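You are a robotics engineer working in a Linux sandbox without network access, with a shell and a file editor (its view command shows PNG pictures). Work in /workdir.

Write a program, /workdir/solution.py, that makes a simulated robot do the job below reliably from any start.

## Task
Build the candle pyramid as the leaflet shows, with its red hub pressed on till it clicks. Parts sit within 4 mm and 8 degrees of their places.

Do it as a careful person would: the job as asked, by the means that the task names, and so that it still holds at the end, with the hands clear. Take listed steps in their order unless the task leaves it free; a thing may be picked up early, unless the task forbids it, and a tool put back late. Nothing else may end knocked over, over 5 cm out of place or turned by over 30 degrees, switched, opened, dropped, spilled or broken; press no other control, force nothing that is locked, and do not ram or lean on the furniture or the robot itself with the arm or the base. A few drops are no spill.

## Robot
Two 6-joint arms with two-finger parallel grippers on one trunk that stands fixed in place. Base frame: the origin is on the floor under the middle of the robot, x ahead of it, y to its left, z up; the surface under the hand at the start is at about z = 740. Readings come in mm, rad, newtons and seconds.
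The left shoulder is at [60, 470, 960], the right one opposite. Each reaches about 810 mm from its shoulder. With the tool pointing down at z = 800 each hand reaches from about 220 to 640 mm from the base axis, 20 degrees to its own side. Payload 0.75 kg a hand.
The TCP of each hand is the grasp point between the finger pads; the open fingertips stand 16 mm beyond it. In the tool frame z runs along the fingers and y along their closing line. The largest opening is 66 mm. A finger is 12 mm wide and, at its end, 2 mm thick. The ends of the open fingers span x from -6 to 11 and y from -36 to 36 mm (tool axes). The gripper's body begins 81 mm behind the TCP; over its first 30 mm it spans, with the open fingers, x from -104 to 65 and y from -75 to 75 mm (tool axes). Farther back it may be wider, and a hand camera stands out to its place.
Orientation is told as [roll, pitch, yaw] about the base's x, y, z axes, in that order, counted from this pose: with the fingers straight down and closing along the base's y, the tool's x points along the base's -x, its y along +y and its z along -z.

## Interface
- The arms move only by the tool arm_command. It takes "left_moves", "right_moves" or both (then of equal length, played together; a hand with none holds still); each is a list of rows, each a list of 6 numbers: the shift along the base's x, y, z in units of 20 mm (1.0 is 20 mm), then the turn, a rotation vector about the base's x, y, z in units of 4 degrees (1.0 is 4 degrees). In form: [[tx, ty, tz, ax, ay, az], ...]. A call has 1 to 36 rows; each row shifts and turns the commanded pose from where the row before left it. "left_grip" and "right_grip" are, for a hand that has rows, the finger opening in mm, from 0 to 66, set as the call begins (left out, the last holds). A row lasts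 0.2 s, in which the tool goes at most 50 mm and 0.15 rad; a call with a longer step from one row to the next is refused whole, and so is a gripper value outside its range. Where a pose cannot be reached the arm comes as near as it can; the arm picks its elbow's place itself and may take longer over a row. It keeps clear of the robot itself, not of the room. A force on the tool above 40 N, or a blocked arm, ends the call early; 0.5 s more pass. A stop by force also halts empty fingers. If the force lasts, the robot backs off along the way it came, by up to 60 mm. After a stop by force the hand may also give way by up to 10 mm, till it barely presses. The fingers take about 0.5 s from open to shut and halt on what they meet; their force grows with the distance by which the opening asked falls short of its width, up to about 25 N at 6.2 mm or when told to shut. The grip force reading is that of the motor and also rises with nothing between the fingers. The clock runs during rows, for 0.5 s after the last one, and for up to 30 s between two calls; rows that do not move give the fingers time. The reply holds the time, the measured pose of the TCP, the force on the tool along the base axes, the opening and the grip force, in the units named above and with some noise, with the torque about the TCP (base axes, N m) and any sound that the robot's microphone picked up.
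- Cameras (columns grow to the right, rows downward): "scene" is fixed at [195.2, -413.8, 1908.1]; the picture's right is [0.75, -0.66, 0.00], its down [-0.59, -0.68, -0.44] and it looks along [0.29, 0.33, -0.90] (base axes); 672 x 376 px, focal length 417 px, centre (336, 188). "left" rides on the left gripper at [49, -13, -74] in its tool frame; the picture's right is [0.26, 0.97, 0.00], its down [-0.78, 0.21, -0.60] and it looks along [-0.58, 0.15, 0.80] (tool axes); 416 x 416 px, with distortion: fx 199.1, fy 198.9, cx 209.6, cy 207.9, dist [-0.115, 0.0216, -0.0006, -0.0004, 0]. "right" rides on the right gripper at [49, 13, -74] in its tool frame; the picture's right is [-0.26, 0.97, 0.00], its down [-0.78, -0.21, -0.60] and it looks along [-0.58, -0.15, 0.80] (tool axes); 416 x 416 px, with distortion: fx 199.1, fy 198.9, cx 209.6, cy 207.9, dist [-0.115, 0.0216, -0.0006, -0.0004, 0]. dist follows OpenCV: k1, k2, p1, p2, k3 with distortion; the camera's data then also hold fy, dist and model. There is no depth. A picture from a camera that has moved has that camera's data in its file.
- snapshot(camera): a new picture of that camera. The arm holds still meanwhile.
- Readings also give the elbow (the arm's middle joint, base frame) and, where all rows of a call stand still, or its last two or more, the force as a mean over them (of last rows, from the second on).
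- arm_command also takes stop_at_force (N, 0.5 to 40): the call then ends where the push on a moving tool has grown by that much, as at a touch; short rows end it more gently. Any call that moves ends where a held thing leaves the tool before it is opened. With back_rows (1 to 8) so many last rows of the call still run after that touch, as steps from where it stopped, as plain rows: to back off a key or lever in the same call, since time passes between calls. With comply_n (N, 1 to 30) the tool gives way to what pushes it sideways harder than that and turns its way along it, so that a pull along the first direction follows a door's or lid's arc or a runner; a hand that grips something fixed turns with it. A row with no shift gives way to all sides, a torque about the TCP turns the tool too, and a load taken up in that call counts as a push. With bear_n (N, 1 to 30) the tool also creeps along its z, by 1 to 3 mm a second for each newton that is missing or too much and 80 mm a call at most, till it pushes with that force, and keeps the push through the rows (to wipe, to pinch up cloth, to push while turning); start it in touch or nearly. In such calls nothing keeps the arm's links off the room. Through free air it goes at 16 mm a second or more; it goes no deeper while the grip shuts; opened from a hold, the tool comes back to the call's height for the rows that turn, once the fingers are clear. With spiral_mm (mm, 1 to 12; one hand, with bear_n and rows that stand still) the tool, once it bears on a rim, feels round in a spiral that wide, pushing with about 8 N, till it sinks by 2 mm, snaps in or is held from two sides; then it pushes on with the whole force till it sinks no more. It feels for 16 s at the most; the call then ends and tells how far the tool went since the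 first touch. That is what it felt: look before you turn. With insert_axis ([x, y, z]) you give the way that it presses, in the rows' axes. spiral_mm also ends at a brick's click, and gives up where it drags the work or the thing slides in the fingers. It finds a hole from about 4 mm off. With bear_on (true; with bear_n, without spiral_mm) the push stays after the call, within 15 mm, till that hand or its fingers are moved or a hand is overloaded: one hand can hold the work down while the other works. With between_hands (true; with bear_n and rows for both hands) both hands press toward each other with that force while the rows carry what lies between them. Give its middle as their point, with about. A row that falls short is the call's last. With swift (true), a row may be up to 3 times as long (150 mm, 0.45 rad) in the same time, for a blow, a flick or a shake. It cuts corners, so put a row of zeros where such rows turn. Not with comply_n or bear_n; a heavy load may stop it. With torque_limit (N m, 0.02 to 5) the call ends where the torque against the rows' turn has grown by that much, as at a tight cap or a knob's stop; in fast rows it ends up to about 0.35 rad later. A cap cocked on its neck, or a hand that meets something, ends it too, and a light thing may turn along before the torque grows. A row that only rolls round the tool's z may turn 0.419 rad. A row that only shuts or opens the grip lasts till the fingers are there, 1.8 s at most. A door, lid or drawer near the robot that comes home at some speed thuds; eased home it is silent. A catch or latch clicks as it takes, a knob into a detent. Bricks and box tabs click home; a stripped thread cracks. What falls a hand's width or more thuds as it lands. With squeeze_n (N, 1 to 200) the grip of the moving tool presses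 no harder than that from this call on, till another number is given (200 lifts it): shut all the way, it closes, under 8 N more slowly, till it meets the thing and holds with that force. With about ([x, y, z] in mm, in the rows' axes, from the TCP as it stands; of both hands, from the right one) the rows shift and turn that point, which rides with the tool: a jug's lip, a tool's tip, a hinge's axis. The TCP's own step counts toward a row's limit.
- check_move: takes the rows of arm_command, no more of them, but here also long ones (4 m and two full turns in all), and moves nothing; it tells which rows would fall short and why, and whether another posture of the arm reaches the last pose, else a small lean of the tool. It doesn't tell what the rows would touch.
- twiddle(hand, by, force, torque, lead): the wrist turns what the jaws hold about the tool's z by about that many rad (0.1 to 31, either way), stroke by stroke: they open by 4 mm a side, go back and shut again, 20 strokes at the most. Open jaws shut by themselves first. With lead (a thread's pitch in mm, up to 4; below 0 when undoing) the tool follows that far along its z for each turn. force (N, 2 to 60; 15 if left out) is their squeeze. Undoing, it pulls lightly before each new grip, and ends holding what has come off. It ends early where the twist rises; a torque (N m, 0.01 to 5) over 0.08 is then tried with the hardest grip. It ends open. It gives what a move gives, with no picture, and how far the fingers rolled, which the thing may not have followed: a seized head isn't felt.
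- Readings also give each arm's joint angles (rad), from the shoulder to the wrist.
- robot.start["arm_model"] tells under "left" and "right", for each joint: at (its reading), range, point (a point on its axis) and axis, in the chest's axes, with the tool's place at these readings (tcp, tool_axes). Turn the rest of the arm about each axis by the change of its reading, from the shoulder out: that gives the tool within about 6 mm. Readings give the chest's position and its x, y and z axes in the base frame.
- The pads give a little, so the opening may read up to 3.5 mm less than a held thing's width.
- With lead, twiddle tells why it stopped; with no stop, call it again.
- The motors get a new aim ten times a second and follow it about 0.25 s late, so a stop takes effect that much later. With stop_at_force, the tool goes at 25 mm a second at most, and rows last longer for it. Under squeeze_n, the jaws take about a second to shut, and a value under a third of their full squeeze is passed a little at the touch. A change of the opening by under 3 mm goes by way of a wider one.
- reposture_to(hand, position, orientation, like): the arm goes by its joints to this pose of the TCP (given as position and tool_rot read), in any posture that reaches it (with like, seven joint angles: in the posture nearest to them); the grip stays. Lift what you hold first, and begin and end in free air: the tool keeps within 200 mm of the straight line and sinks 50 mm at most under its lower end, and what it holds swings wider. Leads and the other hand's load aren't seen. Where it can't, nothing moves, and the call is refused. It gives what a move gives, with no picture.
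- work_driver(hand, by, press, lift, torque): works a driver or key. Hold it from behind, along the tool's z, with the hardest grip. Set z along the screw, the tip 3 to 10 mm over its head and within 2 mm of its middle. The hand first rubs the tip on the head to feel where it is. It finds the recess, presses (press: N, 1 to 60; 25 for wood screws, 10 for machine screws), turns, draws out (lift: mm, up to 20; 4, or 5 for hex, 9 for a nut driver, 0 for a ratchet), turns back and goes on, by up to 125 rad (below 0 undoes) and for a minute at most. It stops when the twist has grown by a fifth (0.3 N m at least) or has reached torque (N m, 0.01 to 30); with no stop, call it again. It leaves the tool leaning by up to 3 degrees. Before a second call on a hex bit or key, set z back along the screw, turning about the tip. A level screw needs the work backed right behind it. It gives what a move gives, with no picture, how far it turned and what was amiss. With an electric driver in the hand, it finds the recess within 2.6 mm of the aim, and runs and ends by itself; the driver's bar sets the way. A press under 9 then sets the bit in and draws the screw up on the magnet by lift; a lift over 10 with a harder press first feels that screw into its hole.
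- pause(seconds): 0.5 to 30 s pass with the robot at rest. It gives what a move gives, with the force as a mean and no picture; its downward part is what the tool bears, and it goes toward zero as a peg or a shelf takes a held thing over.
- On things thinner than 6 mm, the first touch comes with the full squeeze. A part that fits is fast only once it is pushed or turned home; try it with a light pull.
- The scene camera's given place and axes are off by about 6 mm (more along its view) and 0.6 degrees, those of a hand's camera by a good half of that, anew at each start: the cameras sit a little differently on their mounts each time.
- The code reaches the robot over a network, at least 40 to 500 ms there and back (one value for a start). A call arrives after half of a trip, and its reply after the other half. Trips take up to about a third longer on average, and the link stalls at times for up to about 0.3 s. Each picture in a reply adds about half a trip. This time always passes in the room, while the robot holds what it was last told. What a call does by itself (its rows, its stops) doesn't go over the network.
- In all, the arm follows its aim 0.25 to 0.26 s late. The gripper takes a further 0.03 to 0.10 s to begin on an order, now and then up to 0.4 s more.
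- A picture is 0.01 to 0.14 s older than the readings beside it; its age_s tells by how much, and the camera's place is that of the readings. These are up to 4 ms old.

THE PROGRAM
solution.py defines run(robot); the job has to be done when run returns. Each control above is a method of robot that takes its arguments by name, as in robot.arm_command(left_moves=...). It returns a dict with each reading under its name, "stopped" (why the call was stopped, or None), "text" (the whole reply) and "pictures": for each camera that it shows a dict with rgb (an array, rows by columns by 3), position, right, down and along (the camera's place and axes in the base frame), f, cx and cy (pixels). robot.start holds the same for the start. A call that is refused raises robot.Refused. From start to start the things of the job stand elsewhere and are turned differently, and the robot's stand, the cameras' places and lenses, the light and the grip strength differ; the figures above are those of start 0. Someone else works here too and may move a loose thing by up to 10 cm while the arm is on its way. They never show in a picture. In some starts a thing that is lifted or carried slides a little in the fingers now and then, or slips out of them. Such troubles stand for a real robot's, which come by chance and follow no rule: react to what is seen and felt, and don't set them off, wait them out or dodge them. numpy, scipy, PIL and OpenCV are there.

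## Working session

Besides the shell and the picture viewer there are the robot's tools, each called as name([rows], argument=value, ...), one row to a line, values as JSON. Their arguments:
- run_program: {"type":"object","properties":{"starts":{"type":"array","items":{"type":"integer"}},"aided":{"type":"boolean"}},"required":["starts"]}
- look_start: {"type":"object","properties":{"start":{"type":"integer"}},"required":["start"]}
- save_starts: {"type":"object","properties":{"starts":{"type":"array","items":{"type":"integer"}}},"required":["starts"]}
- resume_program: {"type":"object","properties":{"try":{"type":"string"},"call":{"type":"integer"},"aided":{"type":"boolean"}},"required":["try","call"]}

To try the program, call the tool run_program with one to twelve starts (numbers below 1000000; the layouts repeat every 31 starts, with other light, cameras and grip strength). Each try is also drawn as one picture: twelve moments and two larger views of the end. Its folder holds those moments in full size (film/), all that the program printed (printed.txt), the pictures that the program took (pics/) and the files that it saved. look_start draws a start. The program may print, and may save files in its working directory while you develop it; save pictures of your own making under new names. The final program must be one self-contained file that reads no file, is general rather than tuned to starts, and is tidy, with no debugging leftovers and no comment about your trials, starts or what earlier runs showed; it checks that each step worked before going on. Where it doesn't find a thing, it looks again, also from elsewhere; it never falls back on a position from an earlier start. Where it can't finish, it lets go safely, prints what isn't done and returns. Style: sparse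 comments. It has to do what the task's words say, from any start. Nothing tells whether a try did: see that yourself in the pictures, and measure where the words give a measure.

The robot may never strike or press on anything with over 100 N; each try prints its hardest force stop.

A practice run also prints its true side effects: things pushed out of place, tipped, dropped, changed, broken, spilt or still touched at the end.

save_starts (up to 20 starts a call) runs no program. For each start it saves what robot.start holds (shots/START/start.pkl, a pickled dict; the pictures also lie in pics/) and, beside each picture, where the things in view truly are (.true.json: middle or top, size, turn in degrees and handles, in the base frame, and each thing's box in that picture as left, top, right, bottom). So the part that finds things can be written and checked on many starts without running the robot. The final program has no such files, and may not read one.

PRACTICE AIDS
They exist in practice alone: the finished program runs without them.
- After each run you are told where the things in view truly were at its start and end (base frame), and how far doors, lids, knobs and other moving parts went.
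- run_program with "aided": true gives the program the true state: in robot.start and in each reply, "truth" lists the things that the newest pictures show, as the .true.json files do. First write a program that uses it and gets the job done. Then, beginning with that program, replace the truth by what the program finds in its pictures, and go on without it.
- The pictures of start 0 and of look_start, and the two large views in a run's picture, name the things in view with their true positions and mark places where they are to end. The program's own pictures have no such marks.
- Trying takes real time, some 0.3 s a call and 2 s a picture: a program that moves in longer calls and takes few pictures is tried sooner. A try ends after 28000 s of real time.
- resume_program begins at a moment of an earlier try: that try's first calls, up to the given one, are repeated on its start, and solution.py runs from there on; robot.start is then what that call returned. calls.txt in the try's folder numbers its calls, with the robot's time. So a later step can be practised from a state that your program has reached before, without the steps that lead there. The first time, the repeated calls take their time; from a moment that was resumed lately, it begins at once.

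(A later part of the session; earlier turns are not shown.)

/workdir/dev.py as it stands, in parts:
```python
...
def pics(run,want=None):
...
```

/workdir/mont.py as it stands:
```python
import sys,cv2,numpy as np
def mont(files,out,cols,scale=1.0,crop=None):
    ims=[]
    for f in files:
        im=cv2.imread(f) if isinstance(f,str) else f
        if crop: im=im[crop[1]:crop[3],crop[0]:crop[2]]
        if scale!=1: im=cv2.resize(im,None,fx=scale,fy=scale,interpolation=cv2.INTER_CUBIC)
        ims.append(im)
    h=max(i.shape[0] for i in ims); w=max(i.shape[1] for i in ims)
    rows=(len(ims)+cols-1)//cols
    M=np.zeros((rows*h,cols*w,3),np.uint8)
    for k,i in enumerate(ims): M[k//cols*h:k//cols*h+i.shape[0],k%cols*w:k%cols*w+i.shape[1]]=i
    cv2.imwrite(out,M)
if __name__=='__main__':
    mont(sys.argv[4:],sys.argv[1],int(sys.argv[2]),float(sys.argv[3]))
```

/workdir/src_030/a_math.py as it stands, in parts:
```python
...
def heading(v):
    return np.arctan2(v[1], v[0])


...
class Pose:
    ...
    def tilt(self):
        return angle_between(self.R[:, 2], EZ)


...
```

```bash
cd /workdir; cat /tmp/fa_all.txt | cut -c1-200; for d in runs/030_*; do echo "== $d: $(grep -c trying $d/out.txt) $(grep 'built\|Not in\|Error' $d/out.txt) $(tail -1 $d/out.txt)"; grep trying $d/out.txt | sort | uniq -c; done
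```

```text
      2 vane: no free way; trying again
0 Lba down Rtu Ltr Ltr T100 Ltr P Lca Rca Lca Lca Rhu Lva Lva Lva T40 Lva T-120 Lva Lva down T-40 Rva Rva b 63 p 289 t 1062 cpu 95
2 Rtu Ltr Rtr Ltr P Lca Rca Lca Lca Rhu Lva Lva Lva T-60 Lva T-100 Lva Lva down T-80 Lva b 0 p 282 t 1001 cpu 55
3 Lba down Rtu Ltr T40 Ltr Ltr down Ltr P Lca Rca Lca Lca Rhu Lva Lva Lva Lva Lva T-60 Lva b 19 p 287 t 1003 cpu 69
5 Rba down Lva down Rtu Ltr Rtr T40 Ltr P Rca Lca Lca Rhu Rva Lva Lva Lva down Rva Lva down T-100 Lva Rva b 40 p 285 t 998 cpu 67
6 Lba down Rtu Ltr Ltr T-40 Ltr P Lca Rca Lca Lca Rhu Lva Lva Lva T40 Lva T60 Lva T-80 Rva b 27 p 285 t 1002 cpu 44
8 Rba down Rva down Rtu Ltr Ltr Rtr P Lca Rca Lca Rhu Rva Lva Lva T-60 Lva Lva down T-60 Lva Rva b 44 p 278 t 995 cpu 71
9 Rtu Ltr Ltr T80 Ltr P Lca Rca Lca Lca Rhu Lva Lva Lva T40 Lva Lva down Lva Rva down Rva b 0 p 287 t 1025 cpu 46
10 Lba down SHOVEl Lva down Rtu Ltr Ltr T-20 Ltr P Lca Rca Lca Lca Rhu Lva Lva Lva T60 Lva Lva down T60 Lva Lva down Lva b 74 p 303 t 1052 cpu 59
11 Lva down SHOVEl Rva down Rtu Rtr Ltr T80 Ltr P Lca Lca Rca Lca Rhu Rva Lva Lva T-60 Lva Lva down T-60 Lva Lva down T-120 T-60 Lva b 0 p 307 t 1139 cpu 76
14 Rtu Rtr Ltr Ltr P Rca Lca Lca Rhu Rva Lva T-40 Lva T-60 Lva T-40 Lva Lva down T-100 Lva b 0 p 270 t 976 cpu 46
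15 Rba down Rtu Ltr Rtr Ltr P Rca Lca Lca Rhu Lva Lva T-40 Lva Lva down T-80 Lva Lva down T-120 Lva Lva down T-60 Lva b 52 p 288 t 1052 cpu 56
16 Rva down Rtu Rtr Ltr T40 Ltr P Lca Rca Lca Lca Rhu Lva Rva Lva Rva T-80 Lva Lva down T-140 Lva b 0 p 289 t 1023 cpu 59
18 Rtu Ltr Rtr Ltr P Lca Rca Lca Lca Rhu Lva Lva Lva T40 Lva T60 Lva Lva down Lva b 0 p 280 t 963 cpu 50
19 Rtu Ltr Ltr T80 Ltr P Lca Rca Lca Lca Rhu Lva Lva T20 Lva T60 Lva T-120 Lva T-60 Lva b 0 p 281 t 1016 cpu 48
20 Rba down Rtu Rtr Ltr T40 Ltr P Lca Lca Rca Lca Rhu Lva Lva T-60 Lva Lva T-40 Lva Lva down Lva b 118 p 289 t 1002 cpu 57
21 Rtu Ltr Ltr Rtr P Lca Rca Lca Lca Rhu Lva Lva Rva T-20 Lva T-60 Lva Lva down Lva b 0 p 280 t 978 cpu 46
22 Rba down Rtu Ltr Ltr T-60 Ltr P Lca Rca Lca Lca Rhu Lva T-20 Lva Lva T40 Lva T40 Lva T20 Lva b 112 p 287 t 958 cpu 38
23 Rtu Ltr Ltr Rtr P Lca Rca Lca Lca Rhu Lva Lva Lva Lva Lva down T60 Lva Lva down Lva b 0 p 284 t 968 cpu 39
24 Lba down Rtu Ltr Ltr Ltr P Lca Rca Lca Lca Rhu Lva Lva Lva Lva T-20 Rva T-60 Lva b 25 p 280 t 981 cpu 41
25 Rba down Rtu Ltr Ltr Rtr P Lca Rca Lca Lca Rhu Rva T40 Lva T60 Lva T80 Lva T60 Lva Lva down T60 Lva b 53 p 292 t 1086 cpu 45
26 Rtu Rtr Ltr Ltr P Lca Rca Lca Lca Rhu Lva Lva Lva T20 Lva T80 Lva Lva b 0 p 274 t 881 cpu 35
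27 Rtu Rtr Ltr Ltr P Lca Rca Lca Lca Rhu Lva T-20 Lva Lva T60 Lva Lva down T80 Lva Rva down Rva b 0 p 288 t 1056 cpu 40
28 Rtu Rtr Ltr Ltr P Lca Lca Rca Lca Rhu Lva Lva Lva down T-40 Lva Lva down Rva Lva down T100 Lva Lva down T60 Lva b 0 p 300 t 1064 cpu 51
29 Rba down SHOVEl Lva down SHOVEl Rtu Ltr Ltr Rtr P Lca Rca Lca Lca Rhu Lva Lva T-40 Lva Lva down T20 Lva Lva down T-80 Lva Lva down Lva b 121 p 310 t 1111 cpu 82
30 Rtu Ltr Ltr Ltr P Lca Rca Lca Lca Rhu Lva Lva Lva T20 Lva Lva down Lva Lva b 0 p 278 t 963 cpu 41
== runs/030_start218: 0 The pyramid is built. cpu 234.999601657 calls 1067
== runs/030_start221: 0 The pyramid is built. cpu 196.818316472 calls 819
== runs/030_start222: 16 Not in place: 1 x vane cpu 202.343096285 calls 890
     10 vane: out of reach; trying again
      5 vane: the arm was stopped; trying again
      1 vane: the vane slipped out; trying again
== runs/030_start224: 9 Not in place: 1 x vane cpu 247.755847039 calls 1001
      8 vane: out of reach; trying again
      1 vane: the vane is not where it was; trying again
== runs/030_start227: 9 Not in place: 1 x vane cpu 174.926636223 calls 859
      9 vane: out of reach; trying again
== runs/030_start228: 1 The pyramid is built. cpu 254.94951813500003 calls 1113
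      1 vane: out of reach; trying again
== runs/030_start229: 0 The pyramid is built. cpu 217.686149278 calls 934
== runs/030_start234: 11 Not in place: 5 x vane cpu 529.645220148 calls 1319
      1 turntable: the base is not where it was; trying again
      8 vane: no place on the table; trying again
      1 vane: the vane does not go in; trying again
      1 yoke: the yoke slipped out; trying again
== runs/030_start236: 0 The pyramid is built. cpu 163.613318611 calls 859
== runs/030_start240: 1 The pyramid is built. cpu 154.341860928 calls 828
      1 yoke: the yoke is not where it was; trying again
== runs/030_start243: 0 The pyramid is built. cpu 152.937401277 calls 800
== runs/030_start246: 4 The pyramid is built. cpu 214.242149896 calls 1109
      1 vane: the place is out of reach; trying again
      2 vane: the vane is not where it was; trying again
      1 yoke: the yoke is not where it was; trying again
```

```bash
cd /workdir && for d in runs/030_*; do echo $d $(stat -c '%w' $d | cut -c12-19) $(stat -c '%y' $d/log.pks | cut -c12-19) $(ls $d/pics/*.png | wc -l) $(ls $d/ck_*.pkl -tr | head -1 | xargs stat -c '%y' | cut -c12-19); done; cat f.sh o.sh; ./f.sh 030_start234 1,400 200 | head -150
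```

```text
runs/030_start218 03:16:07 04:10:20 380 03:17:54
runs/030_start221 03:17:18 04:01:40 308 03:20:00
runs/030_start222 03:17:13 04:01:27 310 03:18:52
runs/030_start224 03:16:07 04:14:39 341 03:17:50
runs/030_start227 03:16:39 04:03:57 308 03:18:20
runs/030_start228 03:16:41 04:14:51 399 03:18:50
runs/030_start229 03:16:37 04:11:31 346 03:18:51
runs/030_start234 03:17:16 04:35:58 389 03:18:55
runs/030_start236 03:16:40 04:04:25 333 03:19:46
runs/030_start240 03:16:04 03:57:46 315 03:17:16
runs/030_start243 03:16:07 03:56:01 308 03:17:27
runs/030_start246 03:17:11 04:17:46 389 03:20:20
#!/bin/bash
sed -n "$2p" runs/$1/out.txt | grep -v "stops so far='[0-9], the hardest at 40 N' $" | sed 's/np\.[a-z0-9]*//g;s/stops so far=[^N]*N.//;s/  */ /g;s/OFF\[[^]]*\]//' | grep -v '== check' | cut -c1-${3:-130}
#!/bin/bash
# o.sh run [from-pattern]
sed -n "/${2:-^unsure}/,\$p" runs/$1/out.txt | grep -v '^  \|^Trace' | sed 's/np\.[a-z0-9]*//g' | cut -c1-${3:-200}
5 scene discover 6.0s [('base', 0, 575, -99, 0.95), ('leaflet', 1, 699, -77, 1.0), ('yoke', 2, 305, -323, 1.0), ('hub', 3, 307, -492, 1.0), ('turntable', 4, 437, -477, 0.88), ('rack', 8, 471, 178, 0.9
7 left discover 1.7s [('tree', 10, 388, 277, 1.0), ('tree', 10, 331, 355, 1.0), ('candle', 12, 288, 255, 1.0), ('candle', 12, 287, 301, 1.0), ('vane', 13, 542, 118, 1.0), ('vane', 13, 375, -181, 1.0),
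10 right discover 2.2s [('rack', 6, 557, -400, 0.9), ('pillar', 9, 570, -301, 0.94), ('pillar', 9, 558, -391, 0.91), ('pillar', 9, 564, -346, 0.91), ('tree', 10, 267, 4, 0.93)] unsure tr0.2 tr0.1 tr0.
13 left discover 0.5s [('candle', 12, 279, 346, 1.0), ('vane', 13, 475, 474, 1.0), ('vane', 13, 625, 49, 0.96)] unsure tr0.2 ca0.1 va
15 left discover 0.6s [('vane', 13, 692, 220, 0.94)] unsure tr0.2
17 left discover 0.0s [] unsure 
27 at grip [-0.7 0.53 0.9 -0.15 -0.4 -0.38]
29 closed 8.2 [-2.41 -0.43 -0.9 -0.36 0. -0.14]
31 lifted 8.2 [ 0.46 -0.22 -0.2 0.07 -0.34 0.22]
31 put down vane 2.57 [ 320. -380. 756.] 36.0
41 site [574. -88. 740.] 16.13 [(3.1, array([ 370., -120.]))]
50 at grip [-0.2 -0.15 0.36 0.38 0.63 -0.26]
52 closed 17.6 [-0.24 -1.05 0.48 0.27 0.58 -0.55]
54 lifted 17.6 [ 0.13 0.06 -0.21 0.8 -0.82 0.88]
54 put down base 3.55 [ 370. -120. 740.] 0.0
64 !! stopped in row 8 (right hand)='the force on the tool passed its limit at 40 N (the readings are from after the stop); the commanded pose is now the measured one'stopped in row 8 (right hand): th
68 lost base [ 370. -116. 740.]
68 right discover 0.2s [] unsure ba-0.1
turntable: the base is not where it was; trying again
73 scene discover 0.1s [] unsure ba0.2 va0.2
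75 retraced base [0. 0. 0. 0. 0. 0.] [-4.01 1.75 11.03 -0.74 0.39 0.05] 274 0.23 0.84
75 right discover 0.0s [] unsure va0.2
75 site [ 367. -118. 750.] 2.08 []
75 turntable [(0.76, 'right', 0)]
75 take [ 437. -465. 740.] 0.19 grip [ 1. -4. 82.] 35.0
83 at grip [ 0.69 0.09 -0.18 -0.38 -0.3 -0.17]
85 closed 12.9 [ 1.04 -0.4 1.1 -0.51 -0.34 -0.14]
87 lifted 12.9 [ 0.14 -1.11 0.27 0.73 0.1 -0.23]
91 far [-2. 3.9 32.7] tilt [0.6 1.2] sig 0.3 Fz -0.7 e0.9 R:tu371/83 R:tu363/83 R:tu367/83,ba67/73 L:tu239/87,ba243/88 
95 over [-3.1 -2.2 24. ] tilt [0.3 0.9] sig 0.3 Fz -4.5 e3.7>1.7 R:tu367/84,ba76/60 L:tu213/88,ba218/89 
98 pushed [-0.2 -3. 15.8] tilt [0. 1.1] sig 0.3 Fz 4.5 e R:tu365/87,ba97/59 L:tu214/83,ba211/88 
101 pushed [ 0.1 -0.8 -0.9] tilt [-0.1 0.7] sig 0.3 Fz 3.7 R:tu361/86,ba156/66 L:tu214/79,ba209/89 
106 sits turntable after 1 [-0.1 -1.29 -0.55] 2.69 0.4
106 tree [(1.11, 'left', 0), (1.78, 'left', -60), (1.11, 'left', 0)]
106 take [389. 285. 739.] 0.24 grip [-2. 2. 18.] 45.0
116 at grip [-0.14 -1.2 0.7 0.01 -0.59 -2.44]
121 closed 26.2 [ 1.41 -1.47 -0.05 -0.18 -0.51 0.15]
123 lifted 26.2 [-1.07 0.01 -0.12 0.35 0.26 -0.28]
129 far [ 1.8 1.5 24.2] tilt [-0.1 0.2] sig 0.4 Fz 3.2 .3>1.1 L:tr127/94 L:tu350/77,ba147/49,tr69/63 R:tu286/69,ba280/84,tr39/97 
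133 over [-0.1 4.4 13.2] tilt [ 0.5 -0.1] sig 0.3 Fz -0.3 e4.6>2.4 L:tu337/74,ba151/49,tr72/56 R:tu270/64,ba272/80,tr43/88 
139 pushed [-1.3 2.4 7.2] tilt [-2.6 -0.2] sig 0.4 Fz 5.3 e4.4>2.9>0.5 L:tu344/71,ba161/48,tr85/71 R:tu263/65,ba267/80,tr41/100 
142 over [-0.9 3.5 11.1] tilt [-3.6 -0.3] sig 0.6 Fz -5.9 L:tu339/71,ba158/46,tr81/69 R:tu264/66,ba272/82,tr43/95 
148 pushed [-3.2 2.4 7.1] tilt [ 0.4 -0.3] sig 0.4 Fz 4.3 e3.6>1.7>0.6 L:tu343/66,ba154/46,tr81/64 R:tu263/69,ba264/79,tr45/100 
151 over [-2.9 3. 11.4] tilt [2. 0.8] sig 0.4 Fz -5.0 L:tu321/71,ba154/42,tr73/64 R:tu265/64,ba263/82,tr46/95 
157 pushed [-2.8 0.9 7.3] tilt [-0.3 -0.4] sig 0.4 Fz 4.8 e4.0>3.6>0.7 L:tu346/65,ba144/49,tr81/76 R:tu253/63,ba258/82,tr44/100 
160 over [-3.3 2.7 12.3] tilt [ 0.6 -0.6] sig 0.4 Fz -4.6 L:tu343/68,ba145/43,tr70/75 R:tu260/66,ba257/78,tr47/95 
164 pushed [-0.7 0. 0.1] tilt [1.2 0. ] sig 0.4 Fz 3.7 e1.2 L:tu310/66,ba158/41,tr84/77 R:tu243/61,ba259/81,tr36/97 
169 sits tree after 4 [-0.7 -0.28 0.41] 5.47 0.8
169 tree [(1.79, 'left', -60), (1.1, 'left', 0)]
169 take [269. 8. 739.] 0.41 grip [-0. -4. 18.] 45.0
177 at grip [ 0.06 0.02 -0.37 0.39 0.13 0.29]
179 closed 26.2 [-0.15 0.29 0.12 0.39 0.13 0.29]
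181 lifted 26.2 [ 0.71 0.23 0.35 0.22 0.68 -0.25]
186 far [ 1.9 4.4 23.5] tilt [ 0.5 -1.1] sig 0.4 Fz 2.8 137/83 L:tr127/81 L:tu299/64,ba174/74,tr62/79 R:tu325/63,ba285/80,tr25/92 
192 over [ 0.3 0.7 10.5] tilt [0. 0.1] sig 0.3 Fz 3.3 e3.5>4.4>3.7>2.5 L:tu262/59,ba211/70,tr82/78 R:tu300/65,ba275/75,tr34/97 
200 pushed [1.9 1. 7.3] tilt [4.4 1. ] sig 0.4 Fz 6.0 3>1.7>2.1>2.1>1.7 L:tu281/63,ba225/68,tr84/78 R:tu270/66,ba264/76,tr33/100 
203 over [ 3.2 2.1 11.6] tilt [5. 0.3] sig 0.3 Fz -5.3 L:tu291/60,ba208/74,tr78/74 R:tu290/63,ba277/77,tr30/100 
211 pushed [ 0.3 -0.1 0.7] tilt [0.2 0.7] sig 0.4 Fz 2.9 1>1.0>1.3>1.8>1.2 L:tu237/59,ba216/68,tr92/78 R:tu250/66,ba265/78,tr26/88 
216 sits tree after 2 [0.58 0.28 1.33] 10.15 0.8
216 doubt tree 0.8 [0.58 0.28 1.33] 10.15
220 lean [-185.78 -307.77 -58.58]
223 lean [-186.39 -306.52 -58.41]
224 tree [(1.93, 'left', -60)]
237 retraced tree [ 0. 0. 0. 0.75 -0.16 12.98] [-0.09 1.76 -0.24 -2.3 0.27 4.36] 67 0.03 1.0
237 turned right -60.0 [ -0.46 0.28 -0.01 -3.93 0.4 -42.92]
237 tree [(2.33, 'left', 0)]
237 take [332. 362. 740.] 0.37 grip [ 2. -3. 18.] 45.0
243 at grip [-0.05 -0.13 -0.19 -0.37 -0.51 2.63]
245 closed 26.1 [ 0.81 0.64 0.7 -0.23 -0.25 2.68]
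247 lifted 26.1 [ 0.48 -0.1 -0.05 0.49 1.12 -0.51]
253 far [ 7.4 10.6 14.8] tilt [ 0.7 -1.2] sig 0.3 Fz 1.2 110/86 L:tr119/67 L:tu313/83,ba160/80,tr97/79 R:tu278/88,ba228/80,tr32/84 
256 over [ 0.2 0.4 12.3] tilt [ 0.1 -0.4] sig 0.3 Fz 1.7 e1.7 L:tu316/74,ba139/82,tr101/74 R:tu281/87,ba227/81,tr30/93 
266 pushed [-1.3 -1. 7.4] tilt [ 2.1 -3.1] sig 0.4 Fz 2.9 2.3>11.7>9.2>2.7 L:tu319/74,ba141/80,tr105/80 R:tu262/87,ba218/84,tr35/94 
269 over [-3.6 1.6 10.9] tilt [ 0.6 -0.1] sig 0.9 Fz -4.2 L:tu303/73,ba143/76,tr107/78 R:tu258/85,ba219/83,tr33/96 
279 pushed [-0.6 -0.4 0.5] tilt [-1.4 -2.1] sig 0.5 Fz 1.4 5>2.2>3.1>2.0>2.1 L:tu285/72,ba155/79,tr94/75 R:tu264/86,ba233/85,tr28/92 
284 sits tree after 2 [-0.34 -0.41 0.44] 1.69 0.8
284 doubt tree 0.8 [ 0.49 -0.43 1.2 ] 10.06
288 lean [-181.05 -309.27 -56.47]
291 lean [-182.27 -308.4 -56.34]
292 sits badly tree [ 0.54 -0.16 1.59] 11.25
292 tree [(1.41, 'right', 0)]
292 take [ 409. -122. 798.] 21.15 grip [-3. 1. 18.] 45.0
299 at grip [ 0.07 -0.22 0.99 -0. 0.04 0.16]
301 closed 26.5 [ 1.97 -0.36 3.79 -0.24 -0.23 0.47]
303 lifted 26.5 [ 1.39 0.29 -0.96 -0.06 2.43 0.19]
307 far [-2. -2.1 21.1] tilt [-2.8 -4. ] sig 0.5 Fz -3.3 130/92 R:tr117/76 R:tu294/77,ba145/86,tr61/78 L:tu206/71,ba216/85,tr49/95 
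311 over [-1.6 0.7 12.4] tilt [ 0.5 -0.2] sig 0.3 Fz -3.5 e2.4>0.4 R:tu318/79,ba150/88,tr71/80 L:tu171/68,ba210/89,tr51/92 
321 pushed [-0.7 0.4 1.9] tilt [0.4 1.9] sig 0.5 Fz 3.1 4>2.2>2.5>2.6>1.5 R:tu300/78,ba150/89,tr70/74 L:tu181/67,ba211/88,tr44/100 
324 pushed [0.3 0.2 0.3] tilt [0.9 2. ] sig 0.5 Fz 2.9 R:tu276/72,ba153/84,tr63/71 L:tu175/64,ba210/84,tr41/100 
329 sits tree after 1 [-0.49 0.81 0.86] 1.84 0.4
329 doubt tree -0.1 [-0.54 0.15 0.79] 5.68
333 lean [-177.79 -311.62 -56.19]
336 lean [-178.89 -310.78 -56.25]
337 sits badly tree [ 0.29 -3.34 -2.91] 7.33
337 tree [(1.65, 'left', 0)]
337 take [368. -84. 793.] 17.89 grip [-4. 0. 18.] 45.0
344 at grip [-1.05 0.31 1.35 -0.81 0.66 1.5 ]
351 closed 26.4 [-0.11 1.19 -0.74 0.09 0.42 -0.02]
353 lifted 26.4 [-1.22 -0.09 0.24 0.64 -1.69 -0.47]
357 far [-1.4 6.4 22.4] tilt [2.1 0.7] sig 0.4 Fz -5.7 .8>1.4 L:tr122/70 L:tu301/71,ba208/52,tr83/89 R:tu216/69,ba213/87,tr34/94 
361 over [-0.1 1.6 11.3] tilt [-0.4 0.3] sig 0.3 Fz 3.1 e5.9>1.6 L:tu277/74,ba236/59,tr96/86 R:tu204/64,ba216/86,tr36/97 
365 pushed  [-2.7 0.4 5.2] tilt [-0. 0.2] sig 0.4 Fz 7.2 e1.3 L:tu287/66,ba248/57,tr92/81 R:tu200/61,ba211/88,tr25/80 
368 over [-3.6 1.7 11.5] tilt [2.6 1. ] sig 0.4 Fz -4.0 L:tu298/66,ba215/50,tr99/79 R:tu193/61,ba219/85,tr31/87 
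375 pushed [-3.8 0.3 7.3] tilt [-2.3 -1.3] sig 0.4 Fz 5.7 e2.9>2.0>1.8>0.7 L:tu291/67,ba235/60,tr98/79 R:tu188/64,ba216/87,tr20/100 
378 over [-6.2 1.6 17.8] tilt [0. 0.] sig 0.4 Fz -5.4 L:tu299/70,ba210/58,tr101/75 R:tu196/64,ba224/88,tr29/93 
388 pushed [-1.2 -0.7 0.3] tilt [0.7 0.5] sig 0.5 Fz 2.9 3>3.9>3.4>1.4>2.1 L:tu282/71,ba266/60,tr92/81 R:tu185/64,ba220/87,tr20/100 
393 sits tree after 3 [-0.52 0.07 0.58] 6.81 0.8
393 doubt tree 0.7 [ 1.53 -3.01 2.77] 7.76
397 lean [-181.1 -309.8 -55.77]
400 retraced tree [ 0. 0. 0. 0.61 0.12 12.99] [ 3.09 1.61 0.47 0.37 11.22 -2.46] 37 0.35 0.76
400 lean [-181.73 -308.8 -55.7 ]
401 sits badly tree [-0.22 -2.34 1.4 ] 9.37
401 tree [(1.92, 'right', 0)]
401 take [ 414. -120. 795.] 20.85 grip [-2. 2. 18.] 45.0
410 at grip [ 0.1 -0.25 1.03 1.49 0.48 1.64]
412 closed 26.5 [-0.75 1.64 2.08 1.62 0.4 2. ]
414 lifted 26.5 [ 0.46 1.45 0.17 -3.28 -1.65 3.24]
418 retraced turntable [ 0. 0. 0. -0.71 -0.55 -20.98] [-0.78 1.23 -0.01 1.5 0.64 6.94] 208 0.61 0.74
418 far [ 1.7 -3.9 19.8] tilt [ 0.7 -4.5] sig 0.5 Fz 2.1 130/83 R:tr104/59 R:tu318/70,ba148/85,tr76/78 L:tu203/71,ba193/90,tr25/68 
421 over [-1.8 2. 13.4] tilt [-0.6 0.5] sig 0.3 Fz -3.3 e0.6 R:tu326/74,ba148/93,tr100/88 L:tu198/75,ba194/92,tr27/88 
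429 pushed [ 0.2 -0.9 3.3] tilt [0.8 2. ] sig 0.5 Fz 4.1 4>2.0>1.4>1.7>0.6 R:tu317/74,ba174/81,tr67/88 L:tu194/73,ba199/91,tr19/84 
432 pushed [ 2.8 -1.5 -0.1] tilt [-0. 0.2] sig 0.7 Fz 4.0 R:tu314/72,ba177/78,tr62/85 L:tu190/70,ba193/92,tr18/94 
437 sits tree after 1 [ 0.06 -0.1 -0.19] 0.61 0.8
437 doubt tree 0.8 [0.75 0.51 1.84] 14.18
441 lean [-178.57 -311.31 -55.19]
444 lean [-179.63 -310.17 -55.15]
445 pillar [(0.91, 'right', 0), (0.71, 'right', 0), (0.85, 'right', 0)]
445 take [ 559. -386. 755.] 0.13 grip [-1. -3. 64.] 30.0
457 at grip [ 0.34 0.59 -1.34 0.66 -0.18 -0.27]
466 closed 14.4 [-3.96 -1.03 -3.3 0.64 0.22 -0.71]
469 lifted 14.4 [-1.69 0.8 0.69 -0.86 -0.28 0.14]
473 far [-3.7 -0.8 25.2] tilt [2.4 2.3] sig 0.9 Fz 1.2 .6>1.4>1.3>3.5 R:pi254/56 R:pi237/43,ba185/78 L:pi35/65,ba174/85 
482 over [-1.9 -1.2 18.3] tilt [0.7 2.2] sig 0.8 Fz -0.1 9>1.7>2.0>2.9>0.5>0.8>1.0 R:pi235/43,ba172/81 L:pi34/64,ba172/83 
492 pushed [-0.6 -0. 5.8] tilt [1.4 1.5] sig 1.0 Fz 2.8 8>1.4>1.2>1.2>2.3>1.2>0.8 R:pi227/47,ba149/80 L:pi30/53,ba162/82 
495 pushed [-0.4 0.7 1.6] tilt [2.1 0.2] sig 1.3 Fz 5.9 R:pi220/48,ba141/81 L:pi32/87,ba153/83 
498 pushed  [-1.5 1.1 0.1] tilt [ 5.2 -1.3] sig 0.5 Fz 7.1 R:pi166/54,ba127/79 L:pi30/83,ba137/87 
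503 sits pillar after 1 [-1.05 -0.1 2.54] 8.26 0.4
503 doubt tree 0.8 [-1.56 -0.87 1.35] 17.0
507 lean [-175.44 -312.42 -54.82]
510 lean [-176.24 -311.75 -54.33]
511 pillar [(0.73, 'right', 0), (0.86, 'right', 0)]
511 take [ 565. -341. 755.] 0.17 grip [-0. -3. 64.] 30.0
520 at grip [ 1.32 0.45 -0.19 0.62 -0.45 -1.78]
526 closed 14.4 [ 1.77 0.79 1.28 0.82 -0.48 -0.3 ]
529 lifted 14.4 [ 0.2 -0.2 0.49 0.06 0.33 0.03]
533 far [-4.2 -0.4 25.1] tilt [ 0.6 -0.7] sig 0.3 Fz 0.6 .5>1.3>1.8>1.1 R:pi245/61 R:pi136/66,ba171/73 L:pi68/86,ba188/74 
536 over [-0.5 -2.6 17.6] tilt [0. 0.] sig 0.3 Fz 2.0 e1.8 R:pi142/65,ba162/74 L:pi70/81,ba191/73 
546 pushed [-0.2 -0.5 8. ] tilt [-0.1 -0.2] sig 0.3 Fz 2.2 9>2.1>4.3>2.4>1.9>1.2>1.2 R:pi146/62,ba156/75 L:pi63/80,ba179/70 
549 pushed [-0.3 -0.3 -0.4] tilt [-0.4 0.1] sig 0.4 Fz 5.4 R:pi128/62,ba137/74 L:pi55/85,ba175/76 
554 sits pillar after 1 [-1.07 0.09 0.63] 5.13 0.4
```

View /workdir/runs/030_start234/film.png

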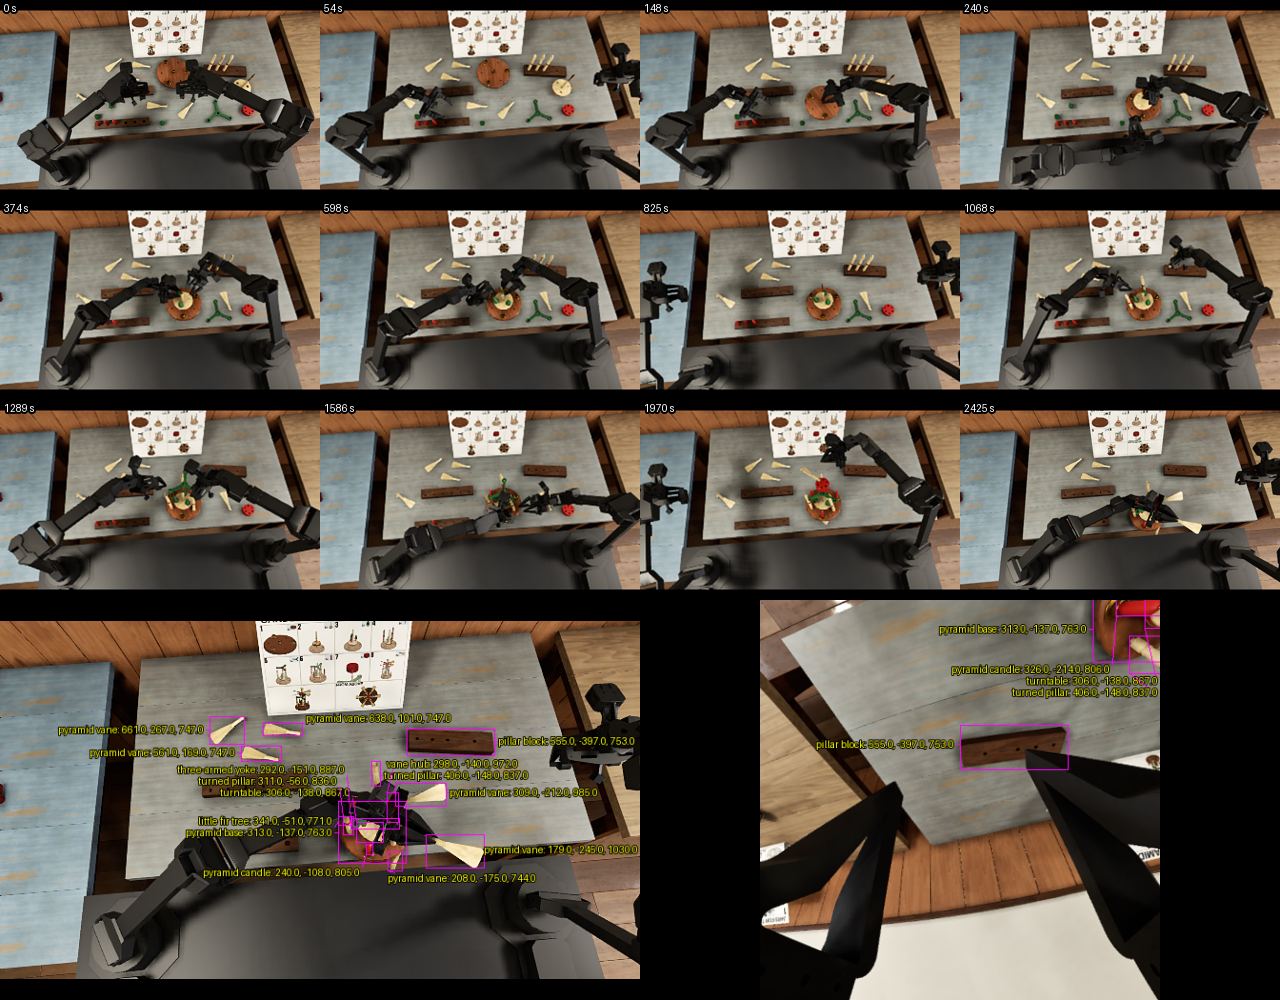

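```bash
cd /workdir && cat sh.py; cat > t55.py <<'E'
from dev import *
run,calls_,kinds=sys.argv[1],[int(a) for a in sys.argv[2].split(',')],sys.argv[3].split(',')
P=pics(run,lambda i,r:True)
for c in calls_:
    p=[p for p in P if p.i<=c][-1]; T=p.truth; T=T.get('things',[]) if isinstance(T,dict) else T
    print('--',p.i,p.name,p.tag)
    print(' est',[(k,*x(s.centre).round().astype(int).tolist(),int(heading(x.R[:,0])/DEG),int(x.tilt()/DEG),'LOST'*lost) for k,s,x,lost,par in p.bodies if s and k in kinds])
    print(' true',[(t['name'].split()[-1],*np.round(t['centre']).astype(int).tolist(),int(t['yaw']),int(t['tilt'])) for t in T or [] if any(k in t['name'].split()[-1] for k in kinds)])
E
python t55.py 030_start234 17,26,41,49,60,68,75 base,vane,tree; python sh.py 030_start234 40 76 0.8 4
```

```text
"sh.py run first last [scale cols dots]: overlay sheet of the pictures of these calls"
from dev import *
run=sys.argv[1]; a,b=int(sys.argv[2]),int(sys.argv[3]); s=float(sys.argv[4]) if len(sys.argv)>4 else 1
cols=int(sys.argv[5]) if len(sys.argv)>5 else 4; dots=len(sys.argv)<7 or sys.argv[6]=='1'
if os.path.exists('v/a.png'): os.remove('v/a.png')
sheet([overlay(p,s,dots=dots) for p in pics(run,lambda i,r:a<=i<=b)],cols=cols)
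-- 17 left 
 est [('base', 574, -90, 760, 1, 0, ''), ('tree', 389, 280, 772, -55, 0, ''), ('tree', 333, 357, 772, -66, 0, ''), ('tree', 269, 4, 772, -34, 0, ''), ('vane', 563, 168, 749, 67, 35, ''), ('vane', 340, -140, 748, 132, 37, ''), ('vane', 375, 23, 748, 79, 35, ''), ('vane', 442, 433, 747, -129, 35, ''), ('vane', 640, 98, 748, 72, 35, ''), ('vane', 664, 264, 748, 120, 36, '')]
 true [('base', 571, -88, 760, 1, 0), ('tree', 333, 359, 772, 88, 0), ('tree', 268, 6, 772, -176, 0), ('tree', 389, 282, 772, 90, 0), ('vane', 441, 435, 747, -130, 36), ('vane', 638, 101, 747, 72, 36), ('vane', 373, 25, 747, 79, 36), ('vane', 561, 169, 747, 67, 36)]
-- 22 right pick vane
 est [('base', 574, -89, 760, 1, 0, ''), ('tree', 390, 282, 772, -55, 0, ''), ('tree', 333, 359, 772, -66, 0, ''), ('tree', 269, 5, 772, -34, 0, ''), ('vane', 563, 169, 749, 67, 35, ''), ('vane', 340, -139, 748, 132, 37, ''), ('vane', 375, 24, 748, 79, 35, ''), ('vane', 442, 434, 747, -129, 35, ''), ('vane', 641, 99, 748, 71, 35, ''), ('vane', 665, 265, 748, 120, 36, '')]
 true [('base', 571, -88, 760, 1, 0), ('tree', 333, 359, 772, 88, 0), ('tree', 268, 6, 772, -176, 0), ('tree', 389, 282, 772, 90, 0), ('vane', 441, 435, 747, -130, 36), ('vane', 638, 101, 747, 72, 36), ('vane', 373, 25, 747, 79, 36), ('vane', 561, 169, 747, 67, 36)]
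-- 41 right down vane
 est [('base', 574, -88, 760, 1, 0, ''), ('tree', 389, 282, 771, -55, 0, ''), ('tree', 333, 359, 772, -66, 0, ''), ('tree', 269, 6, 771, -34, 0, ''), ('vane', 563, 170, 749, 67, 35, ''), ('vane', 340, -139, 748, 132, 37, ''), ('vane', 374, -376, 748, 7, 35, ''), ('vane', 442, 435, 747, -129, 35, ''), ('vane', 641, 100, 749, 72, 35, ''), ('vane', 664, 266, 748, 120, 36, '')]
 true [('base', 571, -88, 760, 1, 0), ('tree', 333, 359, 772, 88, 0), ('tree', 268, 6, 772, -176, 0), ('tree', 389, 282, 772, 90, 0), ('vane', 441, 435, 747, -130, 36), ('vane', 638, 101, 747, 72, 36), ('vane', 369, -374, 747, 7, 36), ('vane', 561, 169, 747, 67, 36)]
-- 47 right pick base
 est [('base', 573, -89, 760, 1, 0, ''), ('tree', 389, 282, 771, -55, 0, ''), ('tree', 333, 359, 772, -66, 0, ''), ('tree', 269, 5, 771, -34, 0, ''), ('vane', 563, 169, 749, 67, 35, ''), ('vane', 340, -139, 748, 132, 37, ''), ('vane', 374, -376, 748, 7, 35, ''), ('vane', 442, 435, 747, -129, 35, ''), ('vane', 640, 100, 749, 72, 35, ''), ('vane', 664, 266, 748, 120, 36, '')]
 true [('base', 571, -88, 760, 1, 0), ('tree', 333, 359, 772, 88, 0), ('tree', 268, 6, 772, -176, 0), ('tree', 389, 282, 772, 90, 0), ('vane', 441, 435, 747, -130, 36), ('vane', 638, 101, 747, 72, 36), ('vane', 369, -374, 747, 7, 36), ('vane', 561, 169, 747, 67, 36)]
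-- 56 right down base
 est [('base', 373, -120, 783, 30, 0, ''), ('tree', 389, 283, 771, -55, 0, ''), ('tree', 333, 359, 772, -66, 0, ''), ('tree', 269, 6, 771, -34, 0, ''), ('vane', 563, 170, 749, 67, 35, ''), ('vane', 340, -139, 748, 132, 37, ''), ('vane', 374, -376, 748, 7, 35, ''), ('vane', 441, 435, 747, -129, 35, ''), ('vane', 641, 100, 748, 71, 36, ''), ('vane', 664, 267, 748, 120, 36, '')]
 true [('base', 371, -119, 783, 31, 1), ('tree', 333, 359, 772, 88, 0), ('tree', 268, 6, 772, -176, 0), ('tree', 389, 282, 772, 90, 0), ('vane', 441, 435, 747, -130, 36), ('vane', 638, 101, 747, 72, 36), ('vane', 369, -374, 747, 7, 36), ('vane', 561, 169, 747, 67, 36)]
-- 68 right down base
 est [('base', 370, -116, 760, 30, 0, 'LOST'), ('tree', 389, 283, 771, -55, 0, ''), ('tree', 333, 359, 772, -66, 0, ''), ('tree', 269, 6, 771, -34, 0, ''), ('vane', 563, 170, 749, 67, 35, ''), ('vane', 340, -139, 748, 132, 37, ''), ('vane', 374, -376, 748, 7, 35, ''), ('vane', 441, 435, 747, -129, 35, ''), ('vane', 641, 100, 748, 71, 36, ''), ('vane', 664, 267, 748, 120, 36, '')]
 true [('base', 367, -119, 772, 19, 8), ('tree', 333, 359, 772, 88, 0), ('tree', 268, 6, 772, -176, 0), ('tree', 389, 282, 772, 90, 0), ('vane', 441, 435, 747, -130, 36), ('vane', 638, 101, 747, 72, 36), ('vane', 369, -374, 747, 7, 36), ('vane', 561, 169, 747, 67, 36)]
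-- 75 right down base
 est [('base', 369, -116, 770, 19, 8, ''), ('tree', 388, 285, 771, -55, 0, ''), ('tree', 332, 362, 772, -66, 0, ''), ('tree', 269, 8, 771, -34, 0, ''), ('vane', 562, 173, 748, 67, 35, ''), ('vane', 340, -136, 748, 132, 37, ''), ('vane', 373, -374, 748, 7, 35, ''), ('vane', 440, 438, 747, -129, 35, ''), ('vane', 640, 103, 748, 71, 35, ''), ('vane', 662, 271, 748, 121, 36, '')]
 true [('base', 367, -119, 772, 19, 8), ('tree', 333, 359, 772, 88, 0), ('tree', 268, 6, 772, -176, 0), ('tree', 389, 282, 772, 90, 0), ('vane', 441, 435, 747, -130, 36), ('vane', 638, 101, 747, 72, 36), ('vane', 369, -374, 747, 7, 36), ('vane', 561, 169, 747, 67, 36)]
```

View /workdir/v/a.png

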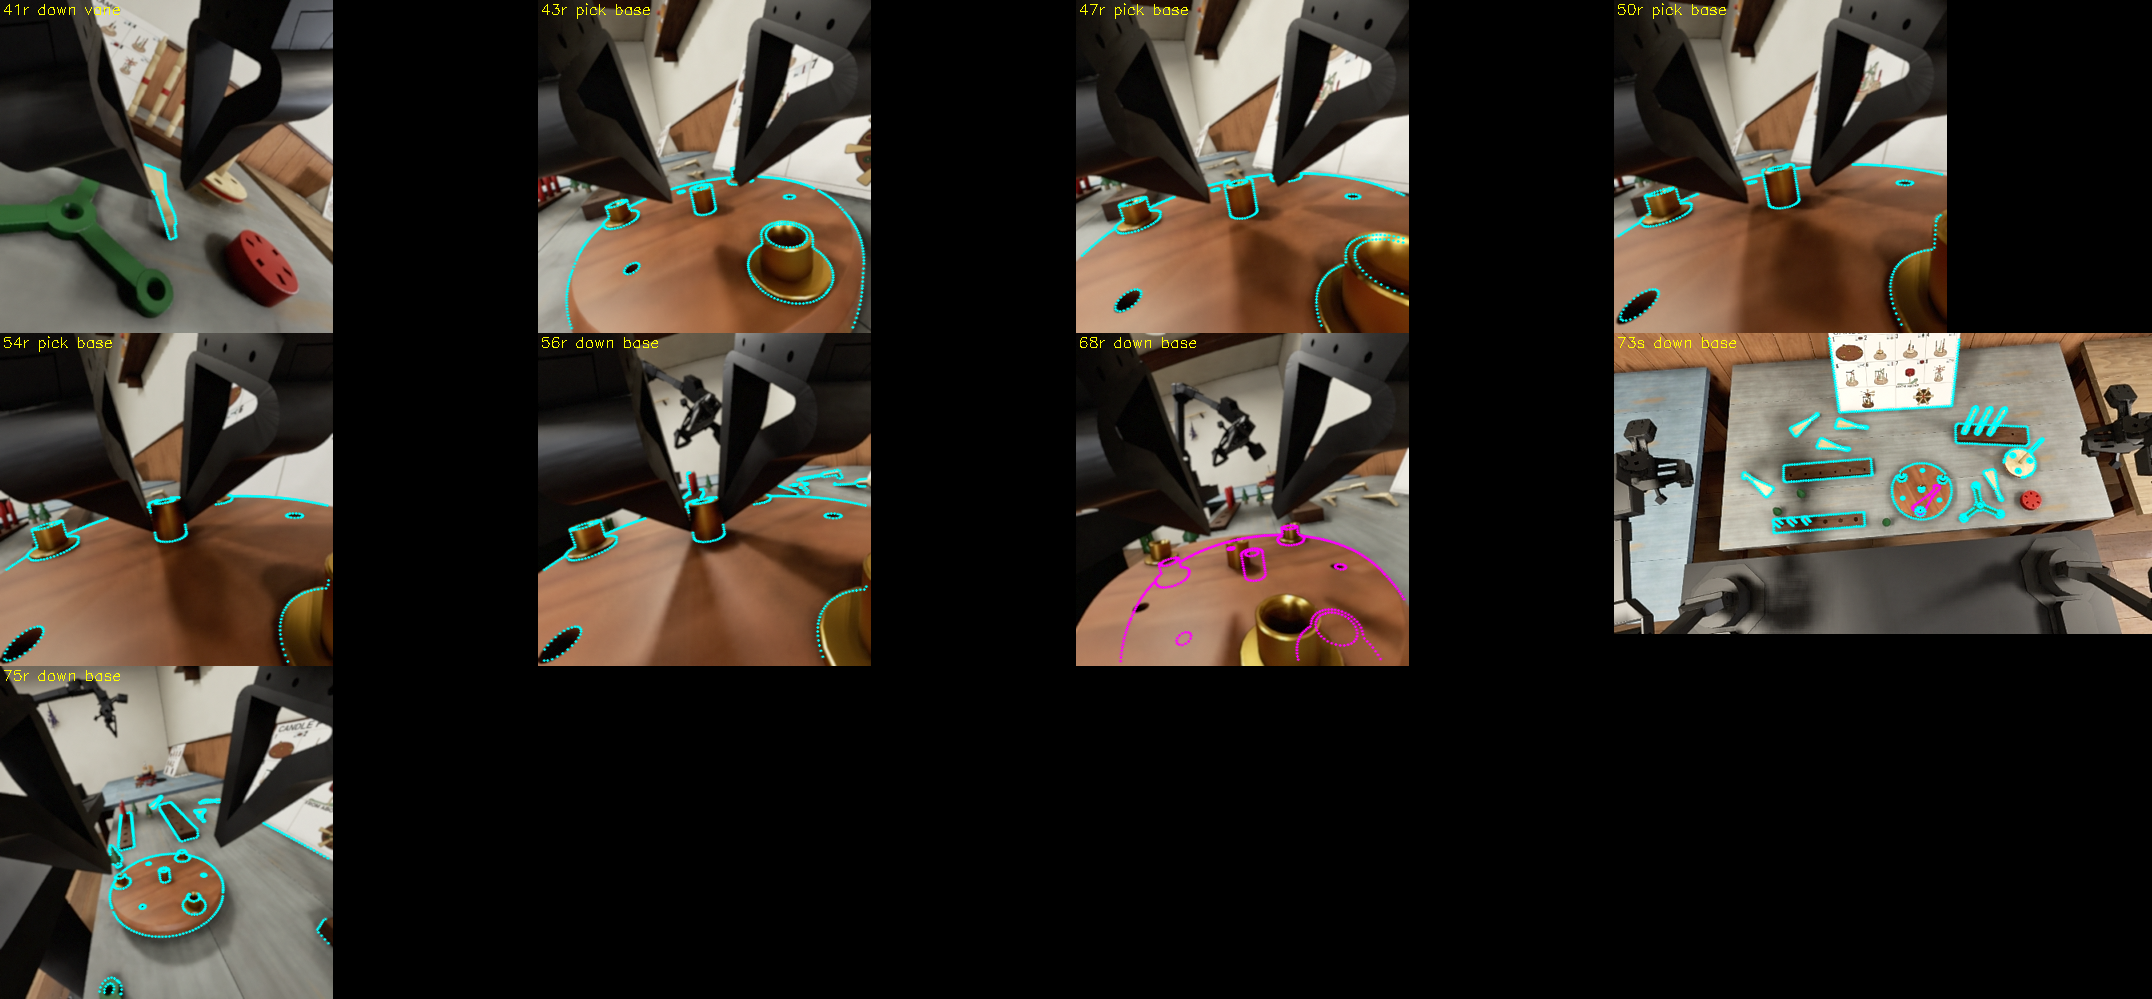

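```bash
cd /workdir && for r in 222; do echo == $r; awk '/sits hub/{f=1} f' runs/030_start$r/out.txt | grep -v '== check\| far \| over \|at grip\|closed' | sed 's/np\.[a-z0-9]*//g;s/  */ /g' | cut -c1-150 | tail -62; done
```

```text
== 222
635 take [328. 201. 755.] 35.91 grip [12. 0. 5.] 30.0
636 !! OUT OF REACH
vane: the arm was stopped; trying again
639 !! OUT OF REACH
640 vane [(7.83, 'left', 0)]
640 take [328. 201. 755.] 35.91 grip [21. 0. 5.] 30.0
641 !! OUT OF REACH
vane: the arm was stopped; trying again
644 !! OUT OF REACH
645 vane [(7.3, 'left', 0)]
645 take [328. 201. 755.] 35.91 grip [12. 0. 5.] 30.0
658 lifted 8.3 [ 1.03 0.1 0.89 -0.13 1.63 -0.42]
675 pushed [ 0.8 -1.6 17.4] tilt [ 1.4 -1. ] yaw 0.6 sig 0.3 Fz 7.6 71/88,tu16/87,va64/95,va42/92,ba45/97,hu70/94 R:yo73/95,va137/94,tu23/86,va89/100,
677 retraced hub [0. 0. 0. 0. 0. 0.] [-5.03 -5.04 -0.99 0.64 -1.34 -0.48] 42 0.07 0.94
685 pushed [-0.9 3.6 17. ] tilt [ 1.7 -0. ] yaw 0.3 sig 0.3 Fz 7.9 8/80,tu16/81,va66/90,va43/100,ba41/95,hu67/95 R:yo65/95,tu23/82,va125/96,va100/95,v
696 pushed [-0.1 -1.1 17.2] tilt [3.6 0.8] yaw 1.1 sig 0.3 Fz -1.6 78/83,tu16/87,va65/92,va46/97,ba47/89,hu72/97 R:yo70/95,tu23/91,va133/95,va99/95,va
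vane: out of reach; trying again
701 put down vane 4.49 [348. 91. 756.] 36.0
710 vane [(5.96, 'right', 0), (5.68, 'right', 0), (6.37, 'right', 0), (5.63, 'right', 0)]
710 take [351. 87. 755.] 36.62 grip [12. 0. 5.] 15.0
723 lifted 8.0 [ 0.42 -0.1 0.74 0.9 -1.05 0.38]
736 pushed [ 0.3 -0.1 11.6] tilt [0.2 0.1] yaw -0.0 sig 0.3 Fz 2.7 /96,va79/91,va140/68,va75/84,ba26/92,hu155/98 L:va133/97,yo95/93,tu27/62,va91/96,ba
739 pushed [-0. -0.1 0.2] tilt [0.5 0.5] yaw 0.2 sig 0.4 Fz 4.0 /84,va82/91,va143/76,va68/85,hu172/94,ba20/95 L:va132/98,yo94/93,tu27/55,va83/90,ba49/
744 sits vane after 1 [-0.04 -0.32 0.6 ] 2.03 0.4
744 vane []
754 lifted 8.4 [ 0.04 -0.16 0.53 0.42 -1.2 -0.34]
754 put down vane 2.71 [348. 127. 756.] 36.0
764 vane [(2.36, 'right', 0), (2.31, 'right', 0), (2.26, 'right', 0)]
764 take [347. 127. 756.] 35.76 grip [3. 0. 5.] 15.0
781 lifted 8.5 [ 1.16 -0.2 0.84 0.06 -0.24 -0.36]
796 pushed [-0.8 0.2 10.8] tilt [-0.4 0.6] yaw 0.2 sig 0.3 Fz 0.8 ,tu13/100,va150/93,va66/92,va113/94,ba8/75,hu L:va94/96,yo102/92,tu25/96,va100/99,va
799 pushed [-0.6 0.3 -0. ] tilt [-0.1 1. ] yaw 0.3 sig 0.3 Fz 6.6 ,tu14/85,va147/94,va112/92,va57/89,hu137/99,b L:va96/96,yo107/92,tu20/95,va101/98,va
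804 sits vane after 1 [0.06 0.52 0.67] 2.04 0.4
804 vane []
820 lifted 9.1 [-0.22 1.35 3.38 1.86 4.89 -0.25]
820 put down vane 1.69 [ 311. -416. 756.] 36.0
835 vane [(1.91, 'right', 0), (1.83, 'right', 0)]
835 take [ 309. -413. 755.] 36.83 grip [3. 0. 5.] 15.0
847 lifted 8.5 [-0.19 -0.49 0.03 1.45 -0.25 -0.21]
862 pushed [-0.4 0.2 8.6] tilt [0.3 0.4] yaw -0.1 sig 0.3 Fz 2.6 /89,yo72/97,va88/88,va150/98,va61/90,hu109/98 L:va122/98,yo72/88,tu34/61,va113/89,va5
865 pushed [-1. -0.1 0.9] tilt [-0.7 -0.5] yaw 0.1 sig 0.3 Fz 4.1 1,yo86/91,va88/85,va153/97,va61/90,hu101/97,b L:va125/99,yo71/91,va114/89,tu30/60,va
870 sits vane after 1 [-0.23 -0.25 0.88] 1.95 0.4
870 vane []
vane: out of reach; trying again
872 vane []
vane: out of reach; trying again
874 vane []
vane: out of reach; trying again
876 vane []
vane: out of reach; trying again
878 vane []
vane: out of reach; trying again
880 vane []
vane: out of reach; trying again
882 vane []
vane: out of reach; trying again
884 vane []
vane: out of reach; trying again
886 vane []
vane: out of reach; trying again
Not in place: 1 x vane
cpu 202.343096285 calls 890
```

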